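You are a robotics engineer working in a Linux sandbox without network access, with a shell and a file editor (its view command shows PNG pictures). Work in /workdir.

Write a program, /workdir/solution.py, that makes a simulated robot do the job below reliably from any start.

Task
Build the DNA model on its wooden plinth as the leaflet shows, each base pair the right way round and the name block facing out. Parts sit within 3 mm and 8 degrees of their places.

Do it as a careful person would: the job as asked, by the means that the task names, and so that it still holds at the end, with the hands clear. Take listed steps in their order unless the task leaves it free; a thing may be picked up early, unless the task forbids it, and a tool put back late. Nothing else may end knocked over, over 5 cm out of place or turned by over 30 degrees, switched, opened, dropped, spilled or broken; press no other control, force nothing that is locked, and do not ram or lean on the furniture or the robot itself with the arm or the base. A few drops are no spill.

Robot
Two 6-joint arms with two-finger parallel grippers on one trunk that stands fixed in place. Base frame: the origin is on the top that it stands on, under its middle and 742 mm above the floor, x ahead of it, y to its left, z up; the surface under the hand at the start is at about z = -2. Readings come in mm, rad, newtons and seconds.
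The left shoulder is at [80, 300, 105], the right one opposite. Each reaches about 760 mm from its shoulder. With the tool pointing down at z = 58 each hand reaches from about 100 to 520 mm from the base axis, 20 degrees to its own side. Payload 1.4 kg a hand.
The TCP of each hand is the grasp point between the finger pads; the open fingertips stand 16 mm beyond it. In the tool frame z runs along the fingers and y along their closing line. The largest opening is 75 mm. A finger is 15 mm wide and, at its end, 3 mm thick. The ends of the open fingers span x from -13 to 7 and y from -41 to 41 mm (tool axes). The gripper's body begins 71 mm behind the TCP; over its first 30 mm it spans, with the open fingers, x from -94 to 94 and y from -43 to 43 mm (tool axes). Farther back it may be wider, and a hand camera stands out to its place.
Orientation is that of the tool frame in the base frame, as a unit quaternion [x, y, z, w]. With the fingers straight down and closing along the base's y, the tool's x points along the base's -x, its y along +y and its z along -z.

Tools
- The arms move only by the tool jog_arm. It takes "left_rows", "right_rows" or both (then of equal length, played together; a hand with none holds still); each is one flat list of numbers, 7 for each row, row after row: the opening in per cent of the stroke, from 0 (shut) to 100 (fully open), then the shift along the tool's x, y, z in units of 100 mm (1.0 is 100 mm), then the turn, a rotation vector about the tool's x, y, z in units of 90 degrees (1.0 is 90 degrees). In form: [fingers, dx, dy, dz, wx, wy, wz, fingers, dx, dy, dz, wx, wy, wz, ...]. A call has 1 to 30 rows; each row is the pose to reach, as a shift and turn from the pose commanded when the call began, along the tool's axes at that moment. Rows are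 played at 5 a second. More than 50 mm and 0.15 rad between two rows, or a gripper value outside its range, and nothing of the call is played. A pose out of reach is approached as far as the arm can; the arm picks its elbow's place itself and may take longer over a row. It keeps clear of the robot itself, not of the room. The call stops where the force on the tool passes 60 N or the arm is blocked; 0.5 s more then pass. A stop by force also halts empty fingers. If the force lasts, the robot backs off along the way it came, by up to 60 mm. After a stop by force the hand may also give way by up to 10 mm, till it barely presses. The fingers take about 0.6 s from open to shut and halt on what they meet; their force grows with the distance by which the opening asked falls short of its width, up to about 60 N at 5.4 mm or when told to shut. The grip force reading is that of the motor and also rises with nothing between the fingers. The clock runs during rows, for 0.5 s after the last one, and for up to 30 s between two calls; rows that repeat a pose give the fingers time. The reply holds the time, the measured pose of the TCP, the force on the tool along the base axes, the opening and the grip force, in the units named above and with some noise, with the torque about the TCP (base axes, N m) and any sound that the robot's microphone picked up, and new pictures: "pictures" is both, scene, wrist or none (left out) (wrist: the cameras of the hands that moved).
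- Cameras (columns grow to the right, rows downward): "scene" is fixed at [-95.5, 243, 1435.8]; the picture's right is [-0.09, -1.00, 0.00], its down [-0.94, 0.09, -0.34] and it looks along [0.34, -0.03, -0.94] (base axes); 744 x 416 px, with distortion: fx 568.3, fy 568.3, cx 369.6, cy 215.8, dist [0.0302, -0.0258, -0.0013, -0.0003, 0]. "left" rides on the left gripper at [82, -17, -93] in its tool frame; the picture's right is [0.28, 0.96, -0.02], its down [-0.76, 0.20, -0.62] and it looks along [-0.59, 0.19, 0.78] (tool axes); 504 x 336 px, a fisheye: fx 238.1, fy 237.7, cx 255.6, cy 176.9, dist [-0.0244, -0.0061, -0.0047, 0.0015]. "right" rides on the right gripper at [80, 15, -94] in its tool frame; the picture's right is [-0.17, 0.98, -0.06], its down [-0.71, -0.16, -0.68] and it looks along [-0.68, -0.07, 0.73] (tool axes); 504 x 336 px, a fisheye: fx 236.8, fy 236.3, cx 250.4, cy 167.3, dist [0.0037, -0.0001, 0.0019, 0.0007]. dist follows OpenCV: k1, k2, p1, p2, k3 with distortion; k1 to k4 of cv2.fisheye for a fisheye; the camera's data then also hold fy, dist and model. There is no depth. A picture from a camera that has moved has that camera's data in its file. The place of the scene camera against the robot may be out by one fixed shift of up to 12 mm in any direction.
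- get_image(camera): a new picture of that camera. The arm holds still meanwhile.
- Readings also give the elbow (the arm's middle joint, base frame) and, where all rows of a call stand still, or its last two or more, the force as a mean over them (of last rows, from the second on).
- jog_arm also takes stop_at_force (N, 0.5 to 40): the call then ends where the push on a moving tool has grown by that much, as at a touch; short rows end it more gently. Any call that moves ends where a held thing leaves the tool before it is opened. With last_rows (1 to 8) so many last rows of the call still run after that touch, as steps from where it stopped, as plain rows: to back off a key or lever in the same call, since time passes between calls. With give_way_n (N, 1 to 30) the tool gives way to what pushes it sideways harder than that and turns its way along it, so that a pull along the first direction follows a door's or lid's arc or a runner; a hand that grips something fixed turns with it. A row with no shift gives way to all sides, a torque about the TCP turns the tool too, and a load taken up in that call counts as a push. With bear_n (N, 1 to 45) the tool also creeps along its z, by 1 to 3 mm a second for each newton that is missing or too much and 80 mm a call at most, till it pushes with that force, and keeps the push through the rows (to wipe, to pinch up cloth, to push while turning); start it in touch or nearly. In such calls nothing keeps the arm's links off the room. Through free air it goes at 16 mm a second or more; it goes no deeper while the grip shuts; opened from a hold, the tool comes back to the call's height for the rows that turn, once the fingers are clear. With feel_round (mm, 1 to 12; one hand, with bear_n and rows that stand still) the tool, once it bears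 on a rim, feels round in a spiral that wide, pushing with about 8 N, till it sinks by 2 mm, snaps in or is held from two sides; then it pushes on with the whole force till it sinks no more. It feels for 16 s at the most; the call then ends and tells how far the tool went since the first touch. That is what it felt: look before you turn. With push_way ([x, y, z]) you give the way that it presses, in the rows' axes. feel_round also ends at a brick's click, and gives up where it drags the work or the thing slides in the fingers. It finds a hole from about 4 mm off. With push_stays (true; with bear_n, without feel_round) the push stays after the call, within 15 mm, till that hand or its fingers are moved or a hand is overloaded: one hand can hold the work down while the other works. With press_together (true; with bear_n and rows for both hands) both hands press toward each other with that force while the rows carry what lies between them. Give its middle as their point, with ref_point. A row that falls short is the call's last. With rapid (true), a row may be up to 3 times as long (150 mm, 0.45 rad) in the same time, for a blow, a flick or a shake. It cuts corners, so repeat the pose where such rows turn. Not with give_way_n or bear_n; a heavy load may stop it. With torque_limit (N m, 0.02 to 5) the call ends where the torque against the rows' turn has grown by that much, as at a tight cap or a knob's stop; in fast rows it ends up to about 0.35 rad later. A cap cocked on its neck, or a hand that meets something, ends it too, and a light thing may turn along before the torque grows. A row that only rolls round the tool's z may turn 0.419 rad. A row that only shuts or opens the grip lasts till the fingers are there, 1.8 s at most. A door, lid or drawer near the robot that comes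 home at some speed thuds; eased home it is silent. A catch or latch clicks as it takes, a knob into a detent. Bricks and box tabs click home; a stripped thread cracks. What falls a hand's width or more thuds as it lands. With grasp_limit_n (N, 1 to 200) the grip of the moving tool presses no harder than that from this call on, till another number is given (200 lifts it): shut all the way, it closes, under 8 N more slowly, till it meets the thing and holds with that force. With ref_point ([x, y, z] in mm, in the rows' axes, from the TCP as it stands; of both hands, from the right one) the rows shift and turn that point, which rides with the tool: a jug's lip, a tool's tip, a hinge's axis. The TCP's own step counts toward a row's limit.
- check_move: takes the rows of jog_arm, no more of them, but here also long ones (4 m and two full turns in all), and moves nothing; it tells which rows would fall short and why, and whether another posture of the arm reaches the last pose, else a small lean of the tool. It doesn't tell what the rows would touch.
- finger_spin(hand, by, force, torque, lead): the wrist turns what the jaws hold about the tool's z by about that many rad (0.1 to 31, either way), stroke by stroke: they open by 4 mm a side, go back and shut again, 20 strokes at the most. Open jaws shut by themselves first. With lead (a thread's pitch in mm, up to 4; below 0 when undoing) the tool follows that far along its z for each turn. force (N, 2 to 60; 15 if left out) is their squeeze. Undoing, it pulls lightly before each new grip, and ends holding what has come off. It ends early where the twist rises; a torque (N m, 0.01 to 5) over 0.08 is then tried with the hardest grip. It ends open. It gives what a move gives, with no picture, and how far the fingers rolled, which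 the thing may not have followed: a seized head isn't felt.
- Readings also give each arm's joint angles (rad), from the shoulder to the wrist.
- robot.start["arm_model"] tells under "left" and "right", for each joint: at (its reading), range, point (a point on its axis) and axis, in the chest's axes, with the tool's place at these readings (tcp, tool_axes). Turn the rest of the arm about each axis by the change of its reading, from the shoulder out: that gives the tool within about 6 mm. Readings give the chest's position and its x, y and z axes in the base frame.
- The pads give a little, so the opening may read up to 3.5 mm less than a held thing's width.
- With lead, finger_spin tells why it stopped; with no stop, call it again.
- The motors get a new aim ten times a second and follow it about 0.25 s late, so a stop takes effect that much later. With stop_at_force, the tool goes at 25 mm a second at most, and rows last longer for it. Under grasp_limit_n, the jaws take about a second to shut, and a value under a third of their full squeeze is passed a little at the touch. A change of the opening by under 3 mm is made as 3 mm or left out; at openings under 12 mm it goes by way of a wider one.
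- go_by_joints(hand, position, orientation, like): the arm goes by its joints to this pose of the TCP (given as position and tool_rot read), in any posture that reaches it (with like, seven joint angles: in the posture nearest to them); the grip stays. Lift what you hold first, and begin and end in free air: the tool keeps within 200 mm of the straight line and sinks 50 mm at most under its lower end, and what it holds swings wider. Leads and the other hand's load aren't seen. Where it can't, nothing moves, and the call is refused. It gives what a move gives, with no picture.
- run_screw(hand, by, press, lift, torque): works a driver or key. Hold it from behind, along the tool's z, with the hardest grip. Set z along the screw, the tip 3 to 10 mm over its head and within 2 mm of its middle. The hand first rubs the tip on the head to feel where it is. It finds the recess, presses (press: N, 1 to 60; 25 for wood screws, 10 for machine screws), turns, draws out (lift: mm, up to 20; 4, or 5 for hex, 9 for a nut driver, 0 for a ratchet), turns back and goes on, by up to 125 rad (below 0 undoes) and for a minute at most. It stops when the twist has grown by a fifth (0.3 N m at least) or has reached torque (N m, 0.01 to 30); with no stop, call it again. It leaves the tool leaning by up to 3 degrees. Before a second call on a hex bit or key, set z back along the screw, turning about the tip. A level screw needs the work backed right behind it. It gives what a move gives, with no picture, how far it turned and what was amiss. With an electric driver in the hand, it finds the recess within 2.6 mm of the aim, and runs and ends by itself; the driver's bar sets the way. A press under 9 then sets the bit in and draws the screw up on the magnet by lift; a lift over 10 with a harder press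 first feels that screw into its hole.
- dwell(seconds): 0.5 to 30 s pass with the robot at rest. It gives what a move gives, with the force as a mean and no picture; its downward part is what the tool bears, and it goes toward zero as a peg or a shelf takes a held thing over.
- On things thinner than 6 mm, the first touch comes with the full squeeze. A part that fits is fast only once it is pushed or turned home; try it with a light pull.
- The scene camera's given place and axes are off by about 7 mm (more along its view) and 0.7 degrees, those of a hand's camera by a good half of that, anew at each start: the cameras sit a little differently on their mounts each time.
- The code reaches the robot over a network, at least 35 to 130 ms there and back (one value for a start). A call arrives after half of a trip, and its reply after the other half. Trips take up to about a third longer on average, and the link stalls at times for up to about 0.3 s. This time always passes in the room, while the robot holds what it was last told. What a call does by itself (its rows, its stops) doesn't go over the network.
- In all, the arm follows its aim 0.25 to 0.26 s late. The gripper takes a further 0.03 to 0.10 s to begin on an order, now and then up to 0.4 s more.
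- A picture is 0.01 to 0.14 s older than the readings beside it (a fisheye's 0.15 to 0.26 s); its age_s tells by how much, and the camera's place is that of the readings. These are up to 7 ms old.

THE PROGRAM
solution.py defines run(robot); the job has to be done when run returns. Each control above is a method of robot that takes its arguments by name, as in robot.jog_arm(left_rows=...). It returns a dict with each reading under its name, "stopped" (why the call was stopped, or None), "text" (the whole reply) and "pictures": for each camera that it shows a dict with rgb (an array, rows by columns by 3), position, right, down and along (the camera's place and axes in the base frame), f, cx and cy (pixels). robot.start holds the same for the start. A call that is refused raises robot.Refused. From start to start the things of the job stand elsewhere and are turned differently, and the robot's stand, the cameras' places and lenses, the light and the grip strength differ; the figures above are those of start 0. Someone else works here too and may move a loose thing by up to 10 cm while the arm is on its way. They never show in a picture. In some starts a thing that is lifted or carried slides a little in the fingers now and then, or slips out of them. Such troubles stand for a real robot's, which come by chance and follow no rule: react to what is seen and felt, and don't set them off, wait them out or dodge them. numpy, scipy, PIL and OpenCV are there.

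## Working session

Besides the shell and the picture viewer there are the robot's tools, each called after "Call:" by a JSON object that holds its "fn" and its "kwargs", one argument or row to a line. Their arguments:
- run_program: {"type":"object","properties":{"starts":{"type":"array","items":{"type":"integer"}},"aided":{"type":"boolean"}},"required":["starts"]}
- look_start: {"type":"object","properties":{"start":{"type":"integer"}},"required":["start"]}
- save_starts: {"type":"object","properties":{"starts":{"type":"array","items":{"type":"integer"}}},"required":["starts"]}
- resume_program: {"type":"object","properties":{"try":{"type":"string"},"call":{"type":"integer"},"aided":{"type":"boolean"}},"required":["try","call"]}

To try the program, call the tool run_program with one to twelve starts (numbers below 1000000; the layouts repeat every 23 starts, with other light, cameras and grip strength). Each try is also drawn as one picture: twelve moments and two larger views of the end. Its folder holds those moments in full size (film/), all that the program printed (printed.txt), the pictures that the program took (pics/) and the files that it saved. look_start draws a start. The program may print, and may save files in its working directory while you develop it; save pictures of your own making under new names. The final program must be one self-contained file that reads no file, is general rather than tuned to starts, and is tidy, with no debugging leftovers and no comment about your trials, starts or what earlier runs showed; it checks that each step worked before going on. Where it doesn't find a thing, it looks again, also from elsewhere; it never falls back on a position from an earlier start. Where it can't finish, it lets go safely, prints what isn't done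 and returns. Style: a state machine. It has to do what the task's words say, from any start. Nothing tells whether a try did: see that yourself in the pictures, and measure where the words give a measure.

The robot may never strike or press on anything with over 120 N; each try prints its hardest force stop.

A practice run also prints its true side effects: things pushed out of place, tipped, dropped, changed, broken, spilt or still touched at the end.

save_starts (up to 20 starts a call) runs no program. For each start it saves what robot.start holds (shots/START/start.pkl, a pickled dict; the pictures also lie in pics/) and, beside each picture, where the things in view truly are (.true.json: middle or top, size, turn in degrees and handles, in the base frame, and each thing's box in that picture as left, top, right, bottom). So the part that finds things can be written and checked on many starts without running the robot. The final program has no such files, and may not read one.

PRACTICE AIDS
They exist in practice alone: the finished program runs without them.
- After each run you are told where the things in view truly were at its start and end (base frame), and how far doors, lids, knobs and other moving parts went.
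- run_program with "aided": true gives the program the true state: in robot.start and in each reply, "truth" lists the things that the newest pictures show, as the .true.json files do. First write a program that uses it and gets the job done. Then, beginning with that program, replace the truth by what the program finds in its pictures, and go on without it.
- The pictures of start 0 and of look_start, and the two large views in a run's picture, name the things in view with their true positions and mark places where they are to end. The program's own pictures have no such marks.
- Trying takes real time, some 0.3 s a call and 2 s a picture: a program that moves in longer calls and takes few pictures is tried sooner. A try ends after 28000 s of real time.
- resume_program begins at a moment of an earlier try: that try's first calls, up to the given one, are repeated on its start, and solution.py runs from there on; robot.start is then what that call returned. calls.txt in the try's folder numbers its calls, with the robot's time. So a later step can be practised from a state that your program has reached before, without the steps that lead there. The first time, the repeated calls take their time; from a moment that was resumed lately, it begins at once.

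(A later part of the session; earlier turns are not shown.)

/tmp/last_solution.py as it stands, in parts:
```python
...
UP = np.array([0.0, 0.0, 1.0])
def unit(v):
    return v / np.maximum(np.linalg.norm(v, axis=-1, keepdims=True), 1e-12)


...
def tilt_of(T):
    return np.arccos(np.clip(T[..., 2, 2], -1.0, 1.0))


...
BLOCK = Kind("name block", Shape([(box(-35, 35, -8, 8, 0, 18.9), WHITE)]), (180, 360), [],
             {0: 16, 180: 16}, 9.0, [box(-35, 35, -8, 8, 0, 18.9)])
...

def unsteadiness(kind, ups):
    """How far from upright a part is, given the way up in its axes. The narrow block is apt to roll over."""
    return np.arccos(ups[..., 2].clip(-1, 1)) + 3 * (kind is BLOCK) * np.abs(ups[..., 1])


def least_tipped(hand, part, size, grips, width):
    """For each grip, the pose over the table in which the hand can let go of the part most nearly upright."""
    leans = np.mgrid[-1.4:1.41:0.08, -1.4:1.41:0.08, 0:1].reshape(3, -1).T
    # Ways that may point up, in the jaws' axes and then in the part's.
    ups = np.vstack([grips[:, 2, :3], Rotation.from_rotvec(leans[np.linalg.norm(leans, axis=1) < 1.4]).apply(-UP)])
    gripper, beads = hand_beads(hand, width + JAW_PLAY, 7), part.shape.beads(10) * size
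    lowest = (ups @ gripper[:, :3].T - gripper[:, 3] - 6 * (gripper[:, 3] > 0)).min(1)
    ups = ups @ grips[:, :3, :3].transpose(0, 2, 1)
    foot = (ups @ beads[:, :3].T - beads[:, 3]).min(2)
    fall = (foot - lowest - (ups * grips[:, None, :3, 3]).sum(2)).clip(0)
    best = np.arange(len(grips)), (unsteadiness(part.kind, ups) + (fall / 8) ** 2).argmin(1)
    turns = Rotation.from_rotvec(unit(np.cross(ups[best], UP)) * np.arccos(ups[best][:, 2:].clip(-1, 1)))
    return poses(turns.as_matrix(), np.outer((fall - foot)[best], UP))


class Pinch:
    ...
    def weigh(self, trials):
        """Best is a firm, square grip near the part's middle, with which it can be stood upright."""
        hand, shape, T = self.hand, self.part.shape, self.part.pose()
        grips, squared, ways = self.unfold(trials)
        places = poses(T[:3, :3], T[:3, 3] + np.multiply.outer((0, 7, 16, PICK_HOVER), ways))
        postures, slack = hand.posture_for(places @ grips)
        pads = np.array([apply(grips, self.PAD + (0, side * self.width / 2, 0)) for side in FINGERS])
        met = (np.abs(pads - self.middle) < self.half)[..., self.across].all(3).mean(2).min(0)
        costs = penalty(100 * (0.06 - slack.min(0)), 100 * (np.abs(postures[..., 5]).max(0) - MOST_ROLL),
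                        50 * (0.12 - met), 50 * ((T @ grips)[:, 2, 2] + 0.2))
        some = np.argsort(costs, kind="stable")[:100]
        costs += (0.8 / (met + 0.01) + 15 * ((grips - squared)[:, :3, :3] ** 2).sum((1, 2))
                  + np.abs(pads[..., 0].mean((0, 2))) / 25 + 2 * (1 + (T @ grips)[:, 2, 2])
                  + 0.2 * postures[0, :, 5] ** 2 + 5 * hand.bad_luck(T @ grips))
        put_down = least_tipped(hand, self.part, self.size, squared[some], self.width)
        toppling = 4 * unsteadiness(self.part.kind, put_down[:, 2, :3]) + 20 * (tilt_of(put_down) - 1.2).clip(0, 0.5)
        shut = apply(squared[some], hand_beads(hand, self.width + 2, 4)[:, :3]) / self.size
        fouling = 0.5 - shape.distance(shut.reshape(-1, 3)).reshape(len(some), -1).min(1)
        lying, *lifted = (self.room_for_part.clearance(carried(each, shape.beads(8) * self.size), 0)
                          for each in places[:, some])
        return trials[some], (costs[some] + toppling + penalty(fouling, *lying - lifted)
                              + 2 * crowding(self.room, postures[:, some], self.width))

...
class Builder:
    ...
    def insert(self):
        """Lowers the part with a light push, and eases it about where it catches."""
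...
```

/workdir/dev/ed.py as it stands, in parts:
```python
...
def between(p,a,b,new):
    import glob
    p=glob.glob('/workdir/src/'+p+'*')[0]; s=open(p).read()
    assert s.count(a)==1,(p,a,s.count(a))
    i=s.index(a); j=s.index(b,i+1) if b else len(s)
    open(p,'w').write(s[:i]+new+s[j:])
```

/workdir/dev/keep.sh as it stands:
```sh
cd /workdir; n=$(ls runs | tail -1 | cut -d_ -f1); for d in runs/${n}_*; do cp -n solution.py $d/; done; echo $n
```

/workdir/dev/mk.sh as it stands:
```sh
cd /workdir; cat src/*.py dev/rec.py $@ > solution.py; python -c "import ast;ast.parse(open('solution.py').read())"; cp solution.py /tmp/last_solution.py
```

```bash
cd /workdir && sh dev/keep.sh; for r in 76 79 80 72; do grep -v -e SEARCH -e 'block guess' -e approach -e align -e insert -e 'direct cost' -e slid -e 'rescue cost' runs/026_start$r/trace.txt | cut -c1-100 | head -48; echo; done
```

```text
026
  [9] lettering 1.00 0.00 0.00 1.00 [-51.67 124.58 113.59] 
  [11] lettering -1.00 0.01 0.01 1.00 [-231.03  -78.15  253.45] 
  [13] lettering -1.00 0.00 0.00 1.00 [-270.43  -40.88  147.03] 
  [13] relay cost 5.12 direct 21.86 ideal 0.61 
[13] t=34 MOVE right name block [ 445. -597.   -8.] -> [140.   0.] w 16.3 lean -5
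[23] t=57 MOVE right name block [140.  -1.  -8.] -> name block w 16.3 lean 10
  HARNESS DROP 30 name block 16 36 [211. -69.  64.]
Setback: the arm was stopped: harness drop
  [30] LOSE name block [213. -80.  38.] 9 
  [34] ADD plinth [ 230. -200.   -7.] 0.03 
  [34] LOSE rung [265. -65.  -7.] 9 
  [34] ADD rung [269. -74.  -8.] 0.04 
  [34] ADD name block [209. -58. -12.] 3.02 
  [38] lettering 1.00 0.00 0.00 1.00 [ 18.31 127.76  94.29] 
  [42] lettering -1.00 0.46 0.10 1.00 [  22.2  -154.17  134.02] 
[42] t=108 MOVE right name block [209. -62.  -5.] -> name block w 16.3 lean 20
  [45] LOSE name block [209. -59.  -5.] 3 
Setback: the name block is not where it was
  [52] ADD name block [209. -60.  -9.] 3.22 
  [54] lettering 1.00 0.00 0.00 1.00 [ -8.31 157.83 115.39] 
  [58] lettering -1.00 0.41 0.10 1.00 [  87.94 -162.9    88.78] 
[58] t=154 MOVE left name block [208. -59.  -7.] -> name block w 16.3 lean -15
  [75] released [-0.07 -0.08  0.77] [ 0.13 -0.2   0.36] [ -0.07 -54.01] F [-0.7  1.4 -1. ] q 0.96/10
Not done: rung 1 is not in; base pair 1 is not in; rung 2 is not in; base pair 2 is not in; rung 3 i

  [9] lettering 1.00 0.81 0.19 1.00 [104.43 121.98 105.86] 
[9] t=26 MOVE right name block [ 534. -499.   -5.] -> name block w 15.9 lean -15
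  HARNESS DROP 17 name block 6 17 [ 434. -361.   73.]
Setback: the arm was stopped: harness drop
  [17] LOSE name block [ 419. -347.   53.] 4 
  [37] LOSE A-T pair [ 448. -266.   -6.] 10 
  [37] ADD A-T pair [ 451. -275.   -6.] 0.01 
The name block was not found.
Not done: name block is not in; rung 1 is not in; base pair 1 is not in; rung 2 is not in; base pair

  [19] ADD rung [ 460. -694.   -7.] 0.06 
  [19] lettering 1.00 0.01 0.01 1.00 [-50.04 177.45 171.32] 
  [21] lettering -1.00 0.08 0.01 1.00 [-144.9   -85.53  201.89] 
  [23] lettering -1.00 0.63 0.15 1.00 [-90.47 -65.29 162.35] 
[23] t=59 MOVE right name block [ 382. -598.   -7.] -> name block w 14.8 lean -5
  HARNESS DROP 30 name block 9 22 [ 314. -374.   63.]
Setback: the arm was stopped: harness drop
  [30] LOSE name block [ 307. -355.   39.] 5 
  [32] ADD G-C pair [ 432. -388.   -6.] 0.00 
  [34] LOSE G-C pair [ 352. -377.   -6.] 6 
  [34] ADD name block [ 331. -394.    2.] 93.35 
  [36] lettering 1.00 1.44 0.46 1.00 [  4.41 163.73  67.83] 
[38] t=94 MOVE right name block [ 331. -396.    2.] -> RESCUE tilt 90 w 17.4 lean 0
  [43] refuge [ 320. -680.] 26.32 18.12 
  [47] LOSE name block [ 319. -680.    9.] 6 
The name block was not found.
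Not done: name block is not in; rung 1 is not in; base pair 1 is not in; rung 2 is not in; base pair

  [9] lettering 1.00 0.00 0.00 1.00 [120.25 140.66  73.28] 
[15] t=39 MOVE right name block [ 620. -544.   -8.] -> name block w 15.4 lean -25
  HARNESS DROP 24 name block 22 32 [ 383. -233.  105.]
Setback: the arm was stopped: harness drop
  [24] LOSE name block [ 376. -217.   72.] 3 
  [28] ADD name block [ 392. -218.   21.] 92.59 
  [30] lettering 1.00 0.00 0.00 1.00 [ 49.73 158.74 -67.35] 
  [34] lettering 1.00 0.01 0.01 1.00 [  23.96  218.04 -414.49] 
  [36] lettering 1.00 0.00 0.01 1.00 [ 236.59  245.66 -227.55] 
[40] t=104 MOVE right name block [ 393. -217.   20.] -> RESCUE tilt 87 w 67.7 lean -54
  [46] refuge [320. -20.] 10.50 3.82 
  [50] LOSE name block [319. -20.  -4.] 9 
  [53] ADD name block [322. -21. -10.] 1.30 
  [57] lettering 1.00 0.00 0.00 1.00 [ 58.14 148.13  89.27] 
  [61] lettering -1.00 0.14 0.73 1.00 [  67.82 -136.3   155.59] 
[65] t=176 MOVE left name block [320. -22.  10.] -> RESCUE tilt 177 w 15.5 lean 34
  [72] refuge [360. 100.] 75.60 34.28 
  [76] LOSE name block [361.  99.  28.] 7 
  [81] ADD name block [366. 126. -10.] 3.16 
  [85] lettering 1.00 1.30 0.34 1.00 [ 49.62 143.44  77.84] 
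[85] t=240 MOVE left name block [363. 123.  -7.] -> name block w 15.5 lean -20
  HARNESS DROP 92 name block 12 15 [ 303. -189.   73.]
Setback: the arm was stopped: harness drop
  [94] released [-5.08 -0.37 -5.99] [ 1.45 -0.46  0.05] [ -5.08 -51.63] F [ 1.8 -2.6  0.2] q 0.53/94
  [98] released [-2.36  0.53 -8.6 ] [ 1.95 -1.69  0.11] second look F [ 0.5 -0.8 -0.2] q 0.93/48 0.9
Setback: name block does not sit right
[100] t=272 MOVE right name block [ 308. -188.    4.] -> name block w 15.5 lean 5
Setback: the jaws did not shut on the name block
[110] t=292 MOVE right name block [ 302. -186.    2.] -> RESCUE tilt 2 w 67.7 lean -24
Setback: the jaws do not get around the name block
[119] t=318 MOVE left name block [ 305. -184.    2.] -> RESCUE tilt 6 w 15.5 lean -45
  [123] LOSE name block [ 305. -184.    2.] 17 
Setback: the name block is not where it was
  [129] ADD name block [ 345. -145.   -0.] 5.61 
  [131] lettering 1.00 0.00 0.00 0.73 [ 18.58 161.22 133.17] 
  [135] lettering 1.00 0.02 0.01 0.95 [ -8.66 115.14 132.12] 
  [139] lettering -1.00 0.02 0.01 1.00 [-171.03 -110.91  130.2 ] 
  [139] LOSE name block [ 338. -150.   14.] 3 
Setback: the name block is not where it was
  [141] ADD plinth [ 357. -193.   -7.] 0.08 
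  [141] ADD name block [ 328. -144.   25.] 84.98 
  [143] lettering 1.00 1.42 0.43 1.00 [-68.73 141.85 -19.19] 
[145] t=397 MOVE left name block [ 329. -144.   23.] -> RESCUE tilt 85 w 18.3 lean -2
  [152] refuge [320. -20.] 28.57 16.35 
  [156] LOSE name block [319. -19.   7.] 6 
  [161] ADD name block [315.  -1.   6.] 88.12 
  [163] lettering 1.00 0.00 0.00 1.00 [ -14.29  147.56 -101.76] 
[173] t=473 MOVE left name block [317.  -2.   2.] -> RESCUE tilt 105 w 18.3 lean 2
```

```bash
cd /workdir && cat > /tmp/e.py <<'E'
import sys; sys.path.insert(0,'dev'); from ed import *
between('l','def unsteadiness','def least_tipped','')
sub('l','''    best = np.arange(len(grips)), (unsteadiness(part.kind, ups) + (fall / 8) ** 2).argmin(1)
    turns = Rotation.from_rotvec(unit(np.cross(ups[best], UP)) * np.arccos(ups[best][:, 2:].clip(-1, 1)))
''','''    tilt = np.arccos(ups[..., 2].clip(-1, 1))
    best = np.arange(len(grips)), (tilt + (fall / 8) ** 2).argmin(1)
    turns = Rotation.from_rotvec(unit(np.cross(ups[best], UP)) * tilt[best][:, None])
''')
sub('l','''        put_down = least_tipped(hand, self.part, self.size, squared[some], self.width)
        toppling = 4 * unsteadiness(self.part.kind, put_down[:, 2, :3]) + 20 * (tilt_of(put_down) - 1.2).clip(0, 0.5)
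''','''        tilt = tilt_of(least_tipped(hand, self.part, self.size, squared[some], self.width))
        toppling = (10 if self.part.kind is BLOCK else 4) * tilt + 20 * (tilt - 1.2).clip(0, 0.5)
''')
E
python /tmp/e.py; sh dev/mk.sh; cat src/k_room.py
```

```text
# ---------------------------------------------------------------------------
# Room to move
# ---------------------------------------------------------------------------


def string(start, end, radius, count):
    """Balls (x, y, z, radius) from one point to another; the points may be arrays of points."""
    shares = np.linspace(0, 1, count)[:, None]
    points = np.asarray(start, float)[..., None, :] * (1 - shares) + np.asarray(end)[..., None, :] * shares
    return np.concatenate([points, np.full(points.shape[:-1] + (1,), float(radius))], -1)


MAST = Shape([(lathe((50, 0), (50, 50), (44, 85), (30, 112)), BLACK), (rod((-8, 0, 100), (-155, 0, 600), 27), BLACK)])
ARM_FOOT = Shape([(box(-42, 42, -106, 106, 0, 64), BLACK), (lathe((50, 0), (60, 110), (54, 150), (30, 170)), BLACK)])
WHOLE_HELIX = Shape([(lathe((66, PLINTH_HUB), (66, 235)), PURPLE)])
GRIPPER_BODY = np.vstack([string((x, -33, -80), (x, 33, -80), 19, 4) for x in (-14, -34, -54, -74)]
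                         + [string((-44, 0, -110), (-44, 0, -166), 38, 3)])


def hand_beads(hand, gap, spacing):
    """Balls that cover the gripper and its camera, in the jaws' frame."""
    camera = hand.camera.local[:3, 3]
    return np.vstack([GRIPPER_BODY, string((-10, 0, -118), camera - 12 * UP, 14, 5),
                      np.r_[camera + (6, 0, -10), 25]]
                     + [FINGERS[side].beads(spacing) + (0, side * gap / 2, 0, 0) for side in FINGERS])


def carried(T, beads):
    radii = np.broadcast_to(beads[:, 3:], T.shape[:-2] + (len(beads), 1))
    return np.concatenate([apply(T, beads[:, :3]), radii], -1)


def arm_beads(hand, postures, riders):
    """Balls that cover the arm in each posture, with those that ride on its jaws."""
    T, points, axes = hand.chain(postures)
    _, shoulder, elbow, wrist, centre, _ = np.moveaxis(points, -2, 0)
    along = unit(wrist - elbow)
    crook = elbow + 14 * along + 58 * np.cross(along, axes[..., 2, :])
    return np.concatenate([string(0.35 * shoulder + 0.65 * elbow, elbow, 50, 4), string(crook, wrist, 44, 9),
                           string(wrist, centre - 45 * axes[..., 4, :], 40, 3), carried(T, riders)], -2)


class Room:
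    """All that one hand has to keep clear of."""

    def __init__(self, world, hand, ignore=None, other_at_rest=False, model_built=False):
        self.hand, self.floor = hand, world.floor
        self.things = [(part.shape, part.pose(), world.size) for part in world.parts
                       if part is not ignore and part.parent is not hand.jaws]
        self.trunk = [(MAST, np.eye(4), 1.0)] + [(ARM_FOOT, shift(*each.arm.kin.base[:2]), 1.0) for each in world.hands]
        if world.leaflet:
            self.things.append((BOARD, world.leaflet[0] @ shift(-10), world.leaflet[1]))
        if model_built and world.plinth:
            self.things.append((WHOLE_HELIX, world.plinth.pose(), world.size))
        self.peak = world.peak()
        other = world.other(hand)
        self.other = arm_beads(other, other.rest if other_at_rest else other.arm.read,
                               hand_beads(other, other.arm.gap, 40))

    def clearance(self, beads, enough, things=None):
        """For each row of balls, the least gap to the other arm or any thing, up to what is enough."""
        least = np.full(len(beads), float(enough))
        rows, flat = np.repeat(np.arange(len(beads)), beads.shape[1]), beads.reshape(-1, 4)
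        low, high = (flat[:, :3] - flat[:, 3:]).min(0), (flat[:, :3] + flat[:, 3:]).max(0)
        for shape, T, size in things or self.things + self.trunk:
            if np.linalg.norm(T[:3, 3] - T[:3, 3].clip(low, high)) > shape.reach * size + enough:
                continue
            local = apply(inverse(T), flat[:, :3]) / size
            outside = np.linalg.norm(local - local.clip(shape.low, shape.high), axis=1)
            near = np.flatnonzero(outside * size - flat[:, 3] < least[rows])
            if len(near):
                gaps = np.maximum(shape.distance(local[near]), outside[near] - 1e3 * (outside[near] == 0))
                np.minimum.at(least, rows[near], gaps * size - flat[near, 3])
        gaps = (cdist(flat[:, :3], self.other[:, :3]) - self.other[:, 3]).min(1) - flat[:, 3]
        return np.minimum(least, gaps.reshape(beads.shape[:2]).min(1) - 25)

    def headroom(self, beads):
        """The gap to the table; the corners of the arm's motors stand out of their large balls."""
        return (beads[..., 2] - beads[..., 3] - 40 * (beads[..., 3] >= 40)).min(-1) - self.floor

    def berth(self, beads):
        """The gap to a wide column round the helix, which the least touch may topple."""
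        outside = np.linalg.norm(beads[..., :2] - self.peak[:2], axis=-1) - 88
        return (np.maximum(outside, beads[..., 2] - self.peak[2]) - beads[..., 3]).min(-1)

    def gaps(self, postures, riders, enough):
        """For each posture: the clearance, the height over any part that may lie unseen, and the berth."""
        beads = arm_beads(self.hand, postures, riders)
        return np.c_[self.clearance(beads, enough), self.headroom(beads) - 22, self.berth(beads)]


class Route:
    """Seeks a smooth way for an arm to a goal posture.

    A way is a Bezier curve in bearing, radius, height and the share of the hand's turn.
    """

    LOWEST, HIGHEST = (-2.4, 20, 0, 0), (2.4, 680, 520, 1)

    def __init__(self, room, goal, riders, margin):
        self.room, self.hand, self.riders, self.margin = room, room.hand, riders, margin
        self.ends = np.array([self.hand.arm.aim, goal])
        jaws = self.hand.chain(self.ends)[0]
        x, y = (jaws[:, :2, 3] - self.hand.arm.kin.base[:2]).T
        self.start, self.end = np.c_[np.arctan2(y, x), np.hypot(x, y), jaws[:, 2, 3], (0, 1)]
        self.attitude, change = jaws[0, :3, :3], jaws[1, :3, :3] @ jaws[0, :3, :3].T
        by_joints = np.diff(self.ends[:, 0] - self.ends[:, 5])[0]
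        yaw = np.arctan2(change[1, 0] - change[0, 1], change[0, 0] + change[1, 1])
        self.yaw = by_joints + wrap(yaw - by_joints)
        self.tilt = rotation_vector(about(2, -self.yaw) @ change)
        self.gaps_at_ends = room.gaps(self.ends, riders, self.margin)

    def curve(self, handles):
        """Points along a curve at even distances, and those distances."""
        t = np.linspace(0, 1, 100)[:, None]
        fine = ((1 - t) ** 3 * self.start + t ** 3 * self.end
                + 3 * t * (1 - t) * ((1 - t) * handles[0] + t * handles[1]))
        steps = np.diff(fine, axis=0) * (1, 1, 1, 100 * (abs(self.yaw) + np.linalg.norm(self.tilt)))
        steps[:, 0] *= fine[1:, 1]
        gone = np.r_[0, np.cumsum(np.linalg.norm(steps, axis=1) + 1e-6)]
        marks = np.linspace(0, gone[-1], int(gone[-1] / 15) + 2)
        return np.array([np.interp(marks, gone, column) for column in fine.T]), marks

    def postures(self, bearing, radius, z, share):
        kin = self.hand.arm.kin
        R = about(2, self.yaw * share) @ Rotation.from_rotvec(np.outer(share, self.tilt)).as_matrix()
        p = np.c_[kin.base[0] + radius * np.cos(bearing), kin.base[1] + radius * np.sin(bearing), z]
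        return self.hand.posture_for(poses(R @ self.attitude, p))[0].clip(
            np.minimum(kin.low + 0.04, self.ends.min(0)), np.maximum(kin.high - 0.04, self.ends.max(0)))

    def weigh(self, handles, to_beat):
        """A way's cost, whether it is safe, and its postures. Short, low and roomy ways are cheap."""
        points, marks = self.curve(handles)
        cost = marks[-1] * (1 + points[2].mean() / 200)
        if cost > to_beat:
            return np.inf, False, None
        postures = self.postures(*points)
        if np.abs(np.diff(postures, axis=0)).max() > 0.5 or postures[:, 2].min() < 0.1:
            return np.inf, False, None
        from_ends = np.array([marks, marks[::-1]])[..., None]
        wanted = (self.gaps_at_ends[:, None] + from_ends * (0.3, 0.3, 0.1)).min(0).clip(None, self.margin)
        lack = (wanted - self.room.gaps(postures, self.riders, self.margin)).clip(0)
        return cost + (lack ** 2).sum(0) @ (10, 10, 2), (lack <= 1 + 0.3 * wanted.clip(0))[:, :2].all(), postures

    def find(self, chance):
        """The postures of the best way found, or None."""
        handles = self.start + np.c_[[1 / 3, 2 / 3]] * (self.end - self.start)
        least, safe, postures = self.weigh(handles, np.inf)
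        for trial in range(700):
            if safe and trial >= 90:
                break
            stir = chance.normal(0, (0.2, 70, 60, 0.4), (2, 4))
            if trial < 30 or (trial % 2 and not safe):
                detour = stir + (0, chance.normal(-50, 160), chance.exponential(150), 0)
                tried = self.start + np.sort(chance.uniform(-0.4, 1.4, (2, 1)).clip(0, 1), 0) * (self.end - self.start)
                tried += chance.uniform() * detour
            else:
                tried = handles + chance.uniform(0.1, 0.7) * stir
            tried = tried.clip(self.LOWEST, self.HIGHEST)
            outcome = self.weigh(tried, least if safe else np.inf)
            if (not outcome[1], outcome[0]) < (not safe, least):
                handles, (least, safe, postures) = tried, outcome
        DEBUG("route", trial, np.r_[self.gaps_at_ends[:, 2], self.room.gaps(postures, self.riders, 18).min(0)].round()) if postures is not None and (trial > 90 or self.room.gaps(postures, self.riders, 18)[:, 2].min() < min(16, *self.gaps_at_ends[:, 2]) - 8) else 0
        return [*postures[1:-1], self.ends[1]] if safe else None
```

Call:
{"fn": "run_program", "kwargs": {
  "starts": [92,95,97,98,81,82,83,84,85,86,87,88],
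  "aided": true
}}

```text
start 92: the program ran to its end; ended at 766 s after 344 calls; force stops 0; side effects: none; picture: runs/027_start92/film.png
truly, at the start (base frame, mm): model plinth middle [342.0, 211.0, 24.0], turned -99.0 degrees; name block middle [467.0, -135.0, 8.0], turned -24.0 degrees; backbone rung middle [166.0, 218.0, 11.0], turned -75.0 degrees; green and red base pair middle [170.0, -49.0, 2.0], turned 29.0 degrees; backbone rung middle [352.0, 415.0, 11.0], turned 11.0 degrees; green and red base pair middle [417.0, 96.0, 2.0], turned -2.0 degrees; backbone rung middle [277.0, 540.0, 11.0], turned 3.0 degrees; yellow and blue base pair middle [228.0, 83.0, 2.0], turned -29.0 degrees; backbone rung middle [173.0, 642.0, 11.0], turned -102.0 degrees; yellow and blue base pair middle [441.0, 5.0, 2.0], turned -162.0 degrees; backbone rung middle [489.0, 265.0, 11.0], turned 77.0 degrees; yellow and blue base pair middle [365.0, -98.0, 2.0], turned -179.0 degrees; backbone rung middle [488.0, 456.0, 11.0], turned 22.0 degrees; green and red base pair middle [215.0, 29.0, 2.0], turned -3.0 degrees; backbone rung middle [426.0, 663.0, 11.0], turned 69.0 degrees; green and red base pair middle [425.0, -50.0, 2.0], turned 2.0 degrees
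truly, at the end (base frame, mm): model plinth middle [342.0, 211.0, 24.0], turned -99.0 degrees; name block middle [290.0, 219.0, 29.0], turned -99.0 degrees; backbone rung middle [342.0, 211.0, 74.0], turned -83.0 degrees; green and red base pair middle [342.0, 211.0, 167.0], turned 97.0 degrees; backbone rung middle [342.0, 211.0, 93.0], turned -47.0 degrees; green and red base pair middle [342.0, 211.0, 57.0], turned -119.0 degrees; backbone rung middle [342.0, 211.0, 111.0], turned -11.0 degrees; yellow and blue base pair middle [343.0, 211.0, 94.0], turned -47.0 degrees; backbone rung middle [342.0, 211.0, 148.0], turned -119.0 degrees; yellow and blue base pair middle [342.0, 211.0, 131.0], turned -155.0 degrees; backbone rung middle [342.0, 211.0, 56.0], turned 61.0 degrees; yellow and blue base pair middle [343.0, 211.0, 204.0], turned -11.0 degrees; backbone rung middle [342.0, 211.0, 129.0], turned 25.0 degrees; green and red base pair middle [343.0, 211.0, 149.0], turned -119.0 degrees; backbone rung middle [342.0, 211.0, 166.0], turned -83.0 degrees; green and red base pair middle [342.0, 211.0, 186.0], turned 133.0 degrees
23 moves 0 setbacks; The model is built.

start 95: the program ran to its end; ended at 771 s after 364 calls; force stops 0; side effects: none; picture: runs/027_start95/film.png
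truly, at the start (base frame, mm): model plinth middle [358.0, -193.0, 17.0], turned -90.0 degrees; name block middle [619.0, -547.0, 1.0], turned 108.0 degrees; green and red base pair middle [238.0, -350.0, -4.0], turned -165.0 degrees; backbone rung middle [424.0, 299.0, 4.0], turned -150.0 degrees; green and red base pair middle [449.0, -500.0, -4.0], turned -166.0 degrees; backbone rung middle [217.0, 68.0, 4.0], turned 180.0 degrees; yellow and blue base pair middle [295.0, -580.0, -4.0], turned -153.0 degrees; backbone rung middle [158.0, 192.0, 4.0], turned 62.0 degrees; yellow and blue base pair middle [460.0, -342.0, -4.0], turned 34.0 degrees; backbone rung middle [485.0, -216.0, 4.0], turned -70.0 degrees; yellow and blue base pair middle [472.0, -427.0, -4.0], turned -159.0 degrees; backbone rung middle [435.0, -44.0, 4.0], turned 67.0 degrees; green and red base pair middle [253.0, -401.0, -4.0], turned -3.0 degrees; backbone rung middle [563.0, 111.0, 4.0], turned 7.0 degrees; green and red base pair middle [373.0, -381.0, -4.0], turned -7.0 degrees; backbone rung middle [500.0, 180.0, 4.0], turned 14.0 degrees
truly, at the end (base frame, mm): model plinth middle [358.0, -193.0, 17.0], turned -90.0 degrees; name block middle [307.0, -193.0, 21.0], turned -90.0 degrees; backbone rung middle [359.0, -193.0, 84.0], turned -38.0 degrees; green and red base pair middle [359.0, -193.0, 49.0], turned -110.0 degrees; backbone rung middle [358.0, -193.0, 192.0], turned -1.0 degrees; green and red base pair middle [359.0, -193.0, 175.0], turned 144.0 degrees; backbone rung middle [359.0, -193.0, 102.0], turned 178.0 degrees; yellow and blue base pair middle [358.0, -192.0, 193.0], turned -1.0 degrees; backbone rung middle [359.0, -193.0, 138.0], turned 70.0 degrees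; yellow and blue base pair middle [359.0, -193.0, 85.0], turned -38.0 degrees; backbone rung middle [359.0, -193.0, 48.0], turned -110.0 degrees; yellow and blue base pair middle [359.0, -193.0, 121.0], turned -146.0 degrees; backbone rung middle [359.0, -193.0, 66.0], turned 106.0 degrees; green and red base pair middle [359.0, -193.0, 157.0], turned 107.0 degrees; backbone rung middle [359.0, -193.0, 156.0], turned -73.0 degrees; green and red base pair middle [359.0, -192.0, 67.0], turned 107.0 degrees
22 moves 0 setbacks; The model is built.

start 97: the program ran to its end; ended at 887 s after 417 calls; force stops 0; side effects: none; picture: runs/027_start97/film.png
truly, at the start (base frame, mm): model plinth middle [222.0, -231.0, 19.0], turned -94.0 degrees; name block middle [320.0, -634.0, 3.0], turned -146.0 degrees; backbone rung middle [333.0, -90.0, 6.0], turned 179.0 degrees; green and red base pair middle [218.0, -478.0, -2.0], turned 4.0 degrees; backbone rung middle [133.0, 183.0, 6.0], turned 61.0 degrees; green and red base pair middle [399.0, -439.0, -2.0], turned 175.0 degrees; backbone rung middle [224.0, 80.0, 6.0], turned 0.0 degrees; yellow and blue base pair middle [204.0, -339.0, -2.0], turned -21.0 degrees; backbone rung middle [54.0, -166.0, 6.0], turned -5.0 degrees; yellow and blue base pair middle [374.0, -494.0, -2.0], turned -45.0 degrees; backbone rung middle [424.0, -230.0, 6.0], turned 154.0 degrees; yellow and blue base pair middle [325.0, -344.0, -2.0], turned 159.0 degrees; backbone rung middle [507.0, -46.0, 6.0], turned -24.0 degrees; green and red base pair middle [433.0, -326.0, -2.0], turned 4.0 degrees; backbone rung middle [497.0, 115.0, 6.0], turned -23.0 degrees; green and red base pair middle [342.0,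 -396.0, -2.0], turned -7.0 degrees
truly, at the end (base frame, mm): model plinth middle [281.0, -220.0, 19.0], turned -84.0 degrees; name block middle [231.0, -226.0, 23.0], turned -84.0 degrees; backbone rung middle [281.0, -220.0, 50.0], turned 76.0 degrees; green and red base pair middle [282.0, -220.0, 174.0], turned 149.0 degrees; backbone rung middle [282.0, -220.0, 155.0], turned -68.0 degrees; green and red base pair middle [282.0, -220.0, 51.0], turned -104.0 degrees; backbone rung middle [282.0, -220.0, 85.0], turned -32.0 degrees; yellow and blue base pair middle [282.0, -220.0, 104.0], turned 4.0 degrees; backbone rung middle [282.0, -220.0, 120.0], turned -140.0 degrees; yellow and blue base pair middle [282.0, -220.0, 86.0], turned -32.0 degrees; backbone rung middle [282.0, -220.0, 67.0], turned 112.0 degrees; yellow and blue base pair middle [282.0, -220.0, 121.0], turned -140.0 degrees; backbone rung middle [282.0, -219.0, 138.0], turned 76.0 degrees; green and red base pair middle [281.0, -220.0, 69.0], turned 112.0 degrees; backbone rung middle [282.0, -220.0, 173.0], turned -31.0 degrees; green and red base pair middle [282.0, -220.0, 157.0], turned 112.0 degrees
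25 moves 1 setbacks; The model is built.

start 98: the program ran to its end; ended at 807 s after 371 calls; force stops 0; side effects: none; picture: runs/027_start98/film.png
truly, at the start (base frame, mm): model plinth middle [294.0, 204.0, 24.0], turned -96.0 degrees; name block middle [433.0, -141.0, 7.0], turned -2.0 degrees; backbone rung middle [260.0, 353.0, 10.0], turned -4.0 degrees; green and red base pair middle [383.0, -96.0, 1.0], turned 175.0 degrees; backbone rung middle [410.0, 398.0, 10.0], turned -74.0 degrees; green and red base pair middle [479.0, 79.0, 1.0], turned 5.0 degrees; backbone rung middle [217.0, 424.0, 10.0], turned -1.0 degrees; yellow and blue base pair middle [422.0, -38.0, 1.0], turned 1.0 degrees; backbone rung middle [357.0, 521.0, 10.0], turned -160.0 degrees; yellow and blue base pair middle [214.0, -97.0, 1.0], turned -2.0 degrees; backbone rung middle [424.0, 206.0, 10.0], turned -72.0 degrees; yellow and blue base pair middle [199.0, -45.0, 1.0], turned -2.0 degrees; backbone rung middle [532.0, 369.0, 10.0], turned 176.0 degrees; green and red base pair middle [281.0, 73.0, 1.0], turned -4.0 degrees; backbone rung middle [249.0, 668.0, 10.0], turned -48.0 degrees; green and red base pair middle [408.0, 29.0, 1.0], turned 9.0 degrees
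truly, at the end (base frame, mm): model plinth middle [294.0, 204.0, 24.0], turned -96.0 degrees; name block middle [240.0, 210.0, 28.0], turned -95.0 degrees; backbone rung middle [293.0, 204.0, 76.0], turned -80.0 degrees; green and red base pair middle [294.0, 205.0, 172.0], turned 100.0 degrees; backbone rung middle [294.0, 204.0, 113.0], turned 172.0 degrees; green and red base pair middle [294.0, 205.0, 191.0], turned 137.0 degrees; backbone rung middle [294.0, 204.0, 94.0], turned -44.0 degrees; yellow and blue base pair middle [294.0, 204.0, 134.0], turned -152.0 degrees; backbone rung middle [294.0, 205.0, 132.0], turned -152.0 degrees; yellow and blue base pair middle [294.0, 204.0, 115.0], turned -8.0 degrees; backbone rung middle [293.0, 204.0, 57.0], turned -116.0 degrees; yellow and blue base pair middle [294.0, 204.0, 96.0], turned -44.0 degrees; backbone rung middle [294.0, 205.0, 170.0], turned 100.0 degrees; green and red base pair middle [293.0, 205.0, 58.0], turned -116.0 degrees; backbone rung middle [294.0, 205.0, 151.0], turned -116.0 degrees; green and red base pair middle [294.0, 205.0, 153.0], turned -116.0 degrees
26 moves 1 setbacks; The model is built.

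start 81: the program ran to its end; ended at 750 s after 345 calls; force stops 0; side effects: none; picture: runs/027_start81/film.png
truly, at the start (base frame, mm): model plinth middle [357.0, -66.0, 19.0], turned -98.0 degrees; name block middle [403.0, -441.0, 2.0], turned -9.0 degrees; backbone rung middle [126.0, -127.0, 5.0], turned -59.0 degrees; green and red base pair middle [224.0, -376.0, -3.0], turned 15.0 degrees; backbone rung middle [268.0, 92.0, 5.0], turned -154.0 degrees; green and red base pair middle [297.0, -243.0, -3.0], turned -2.0 degrees; backbone rung middle [239.0, 198.0, 5.0], turned -178.0 degrees; yellow and blue base pair middle [448.0, -267.0, -3.0], turned -163.0 degrees; backbone rung middle [195.0, 412.0, 5.0], turned 68.0 degrees; yellow and blue base pair middle [510.0, -133.0, -3.0], turned 19.0 degrees; backbone rung middle [497.0, -44.0, 5.0], turned -65.0 degrees; yellow and blue base pair middle [336.0, -207.0, -3.0], turned 178.0 degrees; backbone rung middle [386.0, 175.0, 5.0], turned 84.0 degrees; green and red base pair middle [447.0, -350.0, -3.0], turned 0.0 degrees; backbone rung middle [603.0, 200.0, 5.0], turned 156.0 degrees; green and red base pair middle [457.0, -222.0, -3.0], turned 8.0 degrees
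truly, at the end (base frame, mm): model plinth middle [357.0, -66.0, 19.0], turned -98.0 degrees; name block middle [305.0, -58.0, 23.0], turned -98.0 degrees; backbone rung middle [357.0, -66.0, 69.0], turned -82.0 degrees; green and red base pair middle [358.0, -66.0, 180.0], turned 134.0 degrees; backbone rung middle [357.0, -66.0, 50.0], turned -118.0 degrees; green and red base pair middle [358.0, -66.0, 143.0], turned -118.0 degrees; backbone rung middle [358.0, -66.0, 105.0], turned 170.0 degrees; yellow and blue base pair middle [358.0, -66.0, 125.0], turned -154.0 degrees; backbone rung middle [358.0, -66.0, 197.0], turned -10.0 degrees; yellow and blue base pair middle [358.0, -66.0, 107.0], turned -10.0 degrees; backbone rung middle [358.0, -66.0, 87.0], turned -46.0 degrees; yellow and blue base pair middle [358.0, -66.0, 88.0], turned -46.0 degrees; backbone rung middle [358.0, -66.0, 124.0], turned 26.0 degrees; green and red base pair middle [358.0, -66.0, 161.0], turned 98.0 degrees; backbone rung middle [358.0, -66.0, 160.0], turned 98.0 degrees; green and red base pair middle [357.0, -66.0, 70.0], turned 98.0 degrees
24 moves 0 setbacks; The model is built.

start 82: the program ran to its end; ended at 824 s after 379 calls; force stops 0; side effects: none; picture: runs/027_start82/film.png
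truly, at the start (base frame, mm): model plinth middle [241.0, 120.0, 19.0], turned 81.0 degrees; name block middle [346.0, -266.0, 1.0], turned -45.0 degrees; backbone rung middle [374.0, 252.0, 4.0], turned 0.0 degrees; green and red base pair middle [262.0, -92.0, -5.0], turned -177.0 degrees; backbone rung middle [264.0, 282.0, 4.0], turned -92.0 degrees; green and red base pair middle [382.0, -150.0, -5.0], turned -178.0 degrees; backbone rung middle [309.0, 421.0, 4.0], turned -22.0 degrees; yellow and blue base pair middle [118.0, -63.0, -5.0], turned 177.0 degrees; backbone rung middle [375.0, 521.0, 4.0], turned -16.0 degrees; yellow and blue base pair middle [391.0, 74.0, -5.0], turned -35.0 degrees; backbone rung middle [445.0, 146.0, 4.0], turned 146.0 degrees; yellow and blue base pair middle [177.0, -140.0, -5.0], turned 7.0 degrees; backbone rung middle [497.0, 330.0, 4.0], turned -3.0 degrees; green and red base pair middle [407.0, -192.0, -5.0], turned 0.0 degrees; backbone rung middle [609.0, 378.0, 4.0], turned 142.0 degrees; green and red base pair middle [394.0, 0.0, -5.0], turned -9.0 degrees
truly, at the end (base frame, mm): model plinth middle [241.0, 120.0, 19.0], turned 81.0 degrees; name block middle [296.0, 111.0, 23.0], turned 81.0 degrees; backbone rung middle [242.0, 120.0, 72.0], turned -83.0 degrees; green and red base pair middle [241.0, 120.0, 151.0], turned 61.0 degrees; backbone rung middle [242.0, 119.0, 52.0], turned -119.0 degrees; green and red base pair middle [241.0, 120.0, 171.0], turned -83.0 degrees; backbone rung middle [242.0, 119.0, 111.0], turned -11.0 degrees; yellow and blue base pair middle [242.0, 119.0, 93.0], turned 134.0 degrees; backbone rung middle [241.0, 120.0, 150.0], turned -119.0 degrees; yellow and blue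 base pair middle [241.0, 119.0, 132.0], turned 25.0 degrees; backbone rung middle [242.0, 120.0, 91.0], turned 134.0 degrees; yellow and blue base pair middle [242.0, 120.0, 112.0], turned 169.0 degrees; backbone rung middle [241.0, 119.0, 130.0], turned 25.0 degrees; green and red base pair middle [241.0, 119.0, 190.0], turned -47.0 degrees; backbone rung middle [241.0, 119.0, 189.0], turned 133.0 degrees; green and red base pair middle [241.0, 119.0, 73.0], turned -83.0 degrees
24 moves 1 setbacks; The model is built.

start 83: the program ran to its end; ended at 930 s after 440 calls; force stops 0; side effects: none; picture: runs/027_start83/film.png
truly, at the start (base frame, mm): model plinth middle [334.0, 230.0, 20.0], turned -90.0 degrees; name block middle [245.0, -184.0, 5.0], turned 7.0 degrees; backbone rung middle [182.0, 264.0, 8.0], turned -80.0 degrees; green and red base pair middle [176.0, 3.0, 0.0], turned -3.0 degrees; backbone rung middle [220.0, 388.0, 8.0], turned -146.0 degrees; green and red base pair middle [422.0, -17.0, 0.0], turned -168.0 degrees; backbone rung middle [334.0, 475.0, 8.0], turned 83.0 degrees; yellow and blue base pair middle [286.0, -15.0, 0.0], turned 150.0 degrees; backbone rung middle [462.0, 684.0, 8.0], turned -17.0 degrees; yellow and blue base pair middle [322.0, 96.0, 0.0], turned 6.0 degrees; backbone rung middle [445.0, 253.0, 8.0], turned -87.0 degrees; yellow and blue base pair middle [277.0, -65.0, 0.0], turned -11.0 degrees; backbone rung middle [271.0, 642.0, 8.0], turned -136.0 degrees; green and red base pair middle [180.0, 65.0, 0.0], turned -171.0 degrees; backbone rung middle [454.0, 525.0, 8.0], turned 29.0 degrees; green and red base pair middle [416.0, 45.0, 0.0], turned -6.0 degrees
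truly, at the end (base frame, mm): model plinth middle [334.0, 230.0, 20.0], turned -90.0 degrees; name block middle [284.0, 230.0, 25.0], turned 90.0 degrees; backbone rung middle [334.0, 231.0, 68.0], turned -74.0 degrees; green and red base pair middle [334.0, 231.0, 156.0], turned 106.0 degrees; backbone rung middle [333.0, 231.0, 85.0], turned 142.0 degrees; green and red base pair middle [334.0, 231.0, 173.0], turned 141.0 degrees; backbone rung middle [334.0, 231.0, 103.0], turned -2.0 degrees; yellow and blue base pair middle [334.0, 231.0, 121.0], turned -146.0 degrees; backbone rung middle [334.0, 231.0, 172.0], turned -38.0 degrees; yellow and blue base pair middle [334.0, 230.0, 87.0], turned -38.0 degrees; backbone rung middle [334.0, 231.0, 51.0], turned -110.0 degrees; yellow and blue base pair middle [334.0, 231.0, 104.0], turned -2.0 degrees; backbone rung middle [334.0, 231.0, 137.0], turned 70.0 degrees; green and red base pair middle [334.0, 230.0, 69.0], turned 106.0 degrees; backbone rung middle [334.0, 231.0, 120.0], turned 34.0 degrees; green and red base pair middle [334.0, 231.0, 139.0], turned -110.0 degrees
27 moves 3 setbacks; The model is built.

start 84: the program ran to its end; ended at 1061 s after 419 calls; force stops 0; side effects: none; picture: runs/027_start84/film.png
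truly, at the start (base frame, mm): model plinth middle [244.0, 171.0, 16.0], turned -86.0 degrees; name block middle [386.0, -198.0, 0.0], turned 15.0 degrees; backbone rung middle [96.0, 444.0, 3.0], turned 3.0 degrees; green and red base pair middle [233.0, 23.0, -6.0], turned -169.0 degrees; backbone rung middle [279.0, 381.0, 3.0], turned -23.0 degrees; green and red base pair middle [248.0, -158.0, -6.0], turned 27.0 degrees; backbone rung middle [402.0, 666.0, 3.0], turned -122.0 degrees; yellow and blue base pair middle [366.0, -124.0, -6.0], turned -175.0 degrees; backbone rung middle [183.0, 588.0, 3.0], turned 119.0 degrees; yellow and blue base pair middle [381.0, 34.0, -6.0], turned -16.0 degrees; backbone rung middle [389.0, 145.0, 3.0], turned -61.0 degrees; yellow and blue base pair middle [332.0, 3.0, -6.0], turned 175.0 degrees; backbone rung middle [411.0, 337.0, 3.0], turned -114.0 degrees; green and red base pair middle [148.0, -46.0, -6.0], turned -3.0 degrees; backbone rung middle [516.0, 434.0, 3.0], turned 17.0 degrees; green and red base pair middle [376.0, -37.0, -6.0], turned 10.0 degrees
truly, at the end (base frame, mm): model plinth middle [244.0, 171.0, 16.0], turned -86.0 degrees; name block middle [193.0, 167.0, 20.0], turned -86.0 degrees; backbone rung middle [310.0, 258.0, 22.0], turned 153.0 degrees; green and red base pair middle [241.0, 192.0, 48.0], turned -81.0 degrees; backbone rung middle [297.0, 233.0, 23.0], turned -39.0 degrees; green and red base pair middle [316.0, 315.0, -5.0], turned 179.0 degrees; backbone rung middle [315.0, 359.0, 6.0], turned -175.0 degrees; yellow and blue base pair middle [311.0, 259.0, 23.0], turned -26.0 degrees; backbone rung middle [362.0, 279.0, 3.0], turned -166.0 degrees; yellow and blue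 base pair middle [298.0, 234.0, 21.0], turned -39.0 degrees; backbone rung middle [269.0, 207.0, 28.0], turned -63.0 degrees; yellow and blue base pair middle [362.0, 280.0, 1.0], turned 15.0 degrees; backbone rung middle [242.0, 191.0, 47.0], turned -83.0 degrees; green and red base pair middle [316.0, 318.0, 20.0], turned 34.0 degrees; backbone rung middle [316.0, 316.0, 3.0], turned -1.0 degrees; green and red base pair middle [315.0, 370.0, 6.0], turned -177.0 degrees
25 moves 1 setbacks; Not done: rung 2 is not in; base pair 2 is not in; rung 3 is not in; b

start 85: the program ran to its end; ended at 842 s after 375 calls; force stops 0; side effects: none; picture: runs/027_start85/film.png
truly, at the start (base frame, mm): model plinth middle [276.0, 209.0, 26.0], turned -99.0 degrees; name block middle [427.0, -181.0, 9.0], turned 111.0 degrees; backbone rung middle [319.0, 330.0, 12.0], turned -4.0 degrees; green and red base pair middle [170.0, -103.0, 3.0], turned 126.0 degrees; backbone rung middle [324.0, 440.0, 12.0], turned -22.0 degrees; green and red base pair middle [392.0, -28.0, 3.0], turned 167.0 degrees; backbone rung middle [304.0, 560.0, 12.0], turned -77.0 degrees; yellow and blue base pair middle [259.0, 101.0, 3.0], turned -10.0 degrees; backbone rung middle [280.0, 691.0, 12.0], turned 139.0 degrees; yellow and blue base pair middle [309.0, -58.0, 3.0], turned 175.0 degrees; backbone rung middle [502.0, 329.0, 12.0], turned -45.0 degrees; yellow and blue base pair middle [277.0, 36.0, 3.0], turned 176.0 degrees; backbone rung middle [497.0, 424.0, 12.0], turned -15.0 degrees; green and red base pair middle [428.0, 69.0, 3.0], turned 180.0 degrees; backbone rung middle [549.0, 570.0, 12.0], turned 61.0 degrees; green and red base pair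 middle [392.0, 25.0, 3.0], turned -2.0 degrees
truly, at the end (base frame, mm): model plinth middle [276.0, 209.0, 26.0], turned -99.0 degrees; name block middle [220.0, 218.0, 31.0], turned -99.0 degrees; backbone rung middle [276.0, 209.0, 61.0], turned -119.0 degrees; green and red base pair middle [276.0, 209.0, 182.0], turned 97.0 degrees; backbone rung middle [275.0, 209.0, 81.0], turned -83.0 degrees; green and red base pair middle [276.0, 210.0, 162.0], turned -119.0 degrees; backbone rung middle [276.0, 209.0, 121.0], turned 169.0 degrees; yellow and blue base pair middle [276.0, 209.0, 102.0], turned -47.0 degrees; backbone rung middle [276.0, 209.0, 180.0], turned 97.0 degrees; yellow and blue base pair middle [276.0, 209.0, 142.0], turned -155.0 degrees; backbone rung middle [276.0, 209.0, 101.0], turned -47.0 degrees; yellow and blue base pair middle [276.0, 209.0, 122.0], turned -11.0 degrees; backbone rung middle [276.0, 209.0, 141.0], turned 25.0 degrees; green and red base pair middle [275.0, 209.0, 82.0], turned 97.0 degrees; backbone rung middle [276.0, 209.0, 200.0], turned -48.0 degrees; green and red base pair middle [276.0, 209.0, 202.0], turned 132.0 degrees
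26 moves 1 setbacks; The model is built.

start 86: the program ran to its end; ended at 776 s after 361 calls; force stops 0; side effects: none; picture: runs/027_start86/film.png
truly, at the start (base frame, mm): model plinth middle [256.0, 236.0, 20.0], turned -62.0 degrees; name block middle [419.0, -92.0, 3.0], turned 6.0 degrees; backbone rung middle [188.0, 342.0, 7.0], turned 3.0 degrees; green and red base pair middle [312.0, 2.0, -2.0], turned -177.0 degrees; backbone rung middle [176.0, 451.0, 7.0], turned 14.0 degrees; green and red base pair middle [94.0, 121.0, -2.0], turned 42.0 degrees; backbone rung middle [168.0, 538.0, 7.0], turned 12.0 degrees; yellow and blue base pair middle [400.0, -41.0, -2.0], turned -172.0 degrees; backbone rung middle [74.0, 667.0, 7.0], turned 168.0 degrees; yellow and blue base pair middle [398.0, 120.0, -2.0], turned 8.0 degrees; backbone rung middle [378.0, 314.0, 7.0], turned 116.0 degrees; yellow and blue base pair middle [357.0, 50.0, -2.0], turned 177.0 degrees; backbone rung middle [446.0, 443.0, 7.0], turned -178.0 degrees; green and red base pair middle [274.0, -140.0, -2.0], turned 0.0 degrees; backbone rung middle [387.0, 524.0, 7.0], turned 14.0 degrees; green and red base pair middle [255.0, 87.0, -2.0], turned -15.0 degrees
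truly, at the end (base frame, mm): model plinth middle [256.0, 236.0, 20.0], turned -62.0 degrees; name block middle [209.0, 210.0, 25.0], turned -62.0 degrees; backbone rung middle [256.0, 236.0, 73.0], turned -46.0 degrees; green and red base pair middle [257.0, 237.0, 150.0], turned -82.0 degrees; backbone rung middle [256.0, 237.0, 92.0], turned -10.0 degrees; green and red base pair middle [257.0, 236.0, 74.0], turned 134.0 degrees; backbone rung middle [257.0, 237.0, 130.0], turned -118.0 degrees; yellow and blue base pair middle [257.0, 237.0, 208.0], turned 26.0 degrees; backbone rung middle [257.0, 237.0, 168.0], turned -46.0 degrees; yellow and blue base pair middle [256.0, 237.0, 93.0], turned -10.0 degrees; backbone rung middle [256.0, 236.0, 54.0], turned 98.0 degrees; yellow and blue base pair middle [256.0, 236.0, 131.0], turned -118.0 degrees; backbone rung middle [257.0, 237.0, 111.0], turned -154.0 degrees; green and red base pair middle [256.0, 237.0, 188.0], turned 170.0 degrees; backbone rung middle [257.0, 236.0, 149.0], turned -82.0 degrees; green and red base pair middle [256.0, 236.0, 55.0], turned -82.0 degrees
24 moves 1 setbacks; The model is built.

start 87: the program ran to its end; ended at 792 s after 368 calls; force stops 0; side effects: none; picture: runs/027_start87/film.png
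truly, at the start (base frame, mm): model plinth middle [328.0, -108.0, 20.0], turned -88.0 degrees; name block middle [464.0, -427.0, 3.0], turned 27.0 degrees; backbone rung middle [184.0, 10.0, 6.0], turned -70.0 degrees; green and red base pair middle [176.0, -277.0, -2.0], turned 9.0 degrees; backbone rung middle [474.0, -60.0, 6.0], turned 155.0 degrees; green and red base pair middle [172.0, -216.0, -2.0], turned 2.0 degrees; backbone rung middle [321.0, 13.0, 6.0], turned 172.0 degrees; yellow and blue base pair middle [501.0, -353.0, -2.0], turned -172.0 degrees; backbone rung middle [333.0, 365.0, 6.0], turned -84.0 degrees; yellow and blue base pair middle [439.0, -217.0, -2.0], turned -126.0 degrees; backbone rung middle [462.0, 43.0, 6.0], turned -3.0 degrees; yellow and blue base pair middle [237.0, -399.0, -2.0], turned -180.0 degrees; backbone rung middle [368.0, 162.0, 6.0], turned 31.0 degrees; green and red base pair middle [295.0, -235.0, -2.0], turned 174.0 degrees; backbone rung middle [187.0, 204.0, 6.0], turned 178.0 degrees; green and red base pair middle [402.0, -390.0, -2.0], turned 3.0 degrees
truly, at the end (base frame, mm): model plinth middle [327.0, -109.0, 20.0], turned -89.0 degrees; name block middle [274.0, -110.0, 25.0], turned -89.0 degrees; backbone rung middle [328.0, -108.0, 72.0], turned -73.0 degrees; green and red base pair middle [328.0, -109.0, 187.0], turned 144.0 degrees; backbone rung middle [328.0, -108.0, 91.0], turned 144.0 degrees; green and red base pair middle [328.0, -108.0, 74.0], turned 107.0 degrees; backbone rung middle [328.0, -108.0, 53.0], turned 71.0 degrees; yellow and blue base pair middle [328.0, -108.0, 206.0], turned -1.0 degrees; backbone rung middle [328.0, -108.0, 186.0], turned 143.0 degrees; yellow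 and blue base pair middle [328.0, -108.0, 93.0], turned -36.0 degrees; backbone rung middle [328.0, -108.0, 110.0], turned -1.0 degrees; yellow and blue base pair middle [328.0, -108.0, 130.0], turned -145.0 degrees; backbone rung middle [328.0, -108.0, 129.0], turned 35.0 degrees; green and red base pair middle [327.0, -108.0, 55.0], turned -108.0 degrees; backbone rung middle [328.0, -108.0, 148.0], turned 71.0 degrees; green and red base pair middle [328.0, -109.0, 168.0], turned 107.0 degrees
23 moves 0 setbacks; The model is built.

start 88: the program ran to its end; ended at 813 s after 367 calls; force stops 0; side effects: none; picture: runs/027_start88/film.png
truly, at the start (base frame, mm): model plinth middle [275.0, 252.0, 22.0], turned -85.0 degrees; name block middle [254.0, -143.0, 4.0], turned 19.0 degrees; backbone rung middle [232.0, 366.0, 8.0], turned 3.0 degrees; green and red base pair middle [238.0, 81.0, -1.0], turned 14.0 degrees; backbone rung middle [213.0, 461.0, 8.0], turned 17.0 degrees; green and red base pair middle [244.0, 12.0, -1.0], turned -178.0 degrees; backbone rung middle [43.0, 487.0, 8.0], turned 12.0 degrees; yellow and blue base pair middle [268.0, 138.0, -1.0], turned -7.0 degrees; backbone rung middle [213.0, 603.0, 8.0], turned 179.0 degrees; yellow and blue base pair middle [288.0, -83.0, -1.0], turned -179.0 degrees; backbone rung middle [414.0, 340.0, 8.0], turned 12.0 degrees; yellow and blue base pair middle [141.0, -26.0, -1.0], turned -148.0 degrees; backbone rung middle [403.0, 455.0, 8.0], turned 14.0 degrees; green and red base pair middle [377.0, -28.0, -1.0], turned -17.0 degrees; backbone rung middle [387.0, 535.0, 8.0], turned -13.0 degrees; green and red base pair middle [399.0, 113.0, -1.0], turned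 1.0 degrees
truly, at the end (base frame, mm): model plinth middle [223.0, 244.0, 22.0], turned -83.0 degrees; name block middle [168.0, 237.0, 26.0], turned -82.0 degrees; backbone rung middle [223.0, 244.0, 56.0], turned -102.0 degrees; green and red base pair middle [224.0, 245.0, 154.0], turned -103.0 degrees; backbone rung middle [224.0, 245.0, 95.0], turned -30.0 degrees; green and red base pair middle [223.0, 244.0, 76.0], turned 114.0 degrees; backbone rung middle [224.0, 245.0, 153.0], turned -103.0 degrees; yellow and blue base pair middle [224.0, 244.0, 96.0], turned -30.0 degrees; backbone rung middle [224.0, 245.0, 172.0], turned 113.0 degrees; yellow and blue base pair middle [224.0, 245.0, 135.0], turned -139.0 degrees; backbone rung middle [223.0, 244.0, 75.0], turned -66.0 degrees; yellow and blue base pair middle [224.0, 245.0, 213.0], turned 5.0 degrees; backbone rung middle [224.0, 245.0, 114.0], turned 6.0 degrees; green and red base pair middle [225.0, 245.0, 193.0], turned 149.0 degrees; backbone rung middle [224.0, 245.0, 133.0], turned -139.0 degrees; green and red base pair middle [224.0, 245.0, 174.0], turned 113.0 degrees
25 moves 0 setbacks; The model is built.
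```

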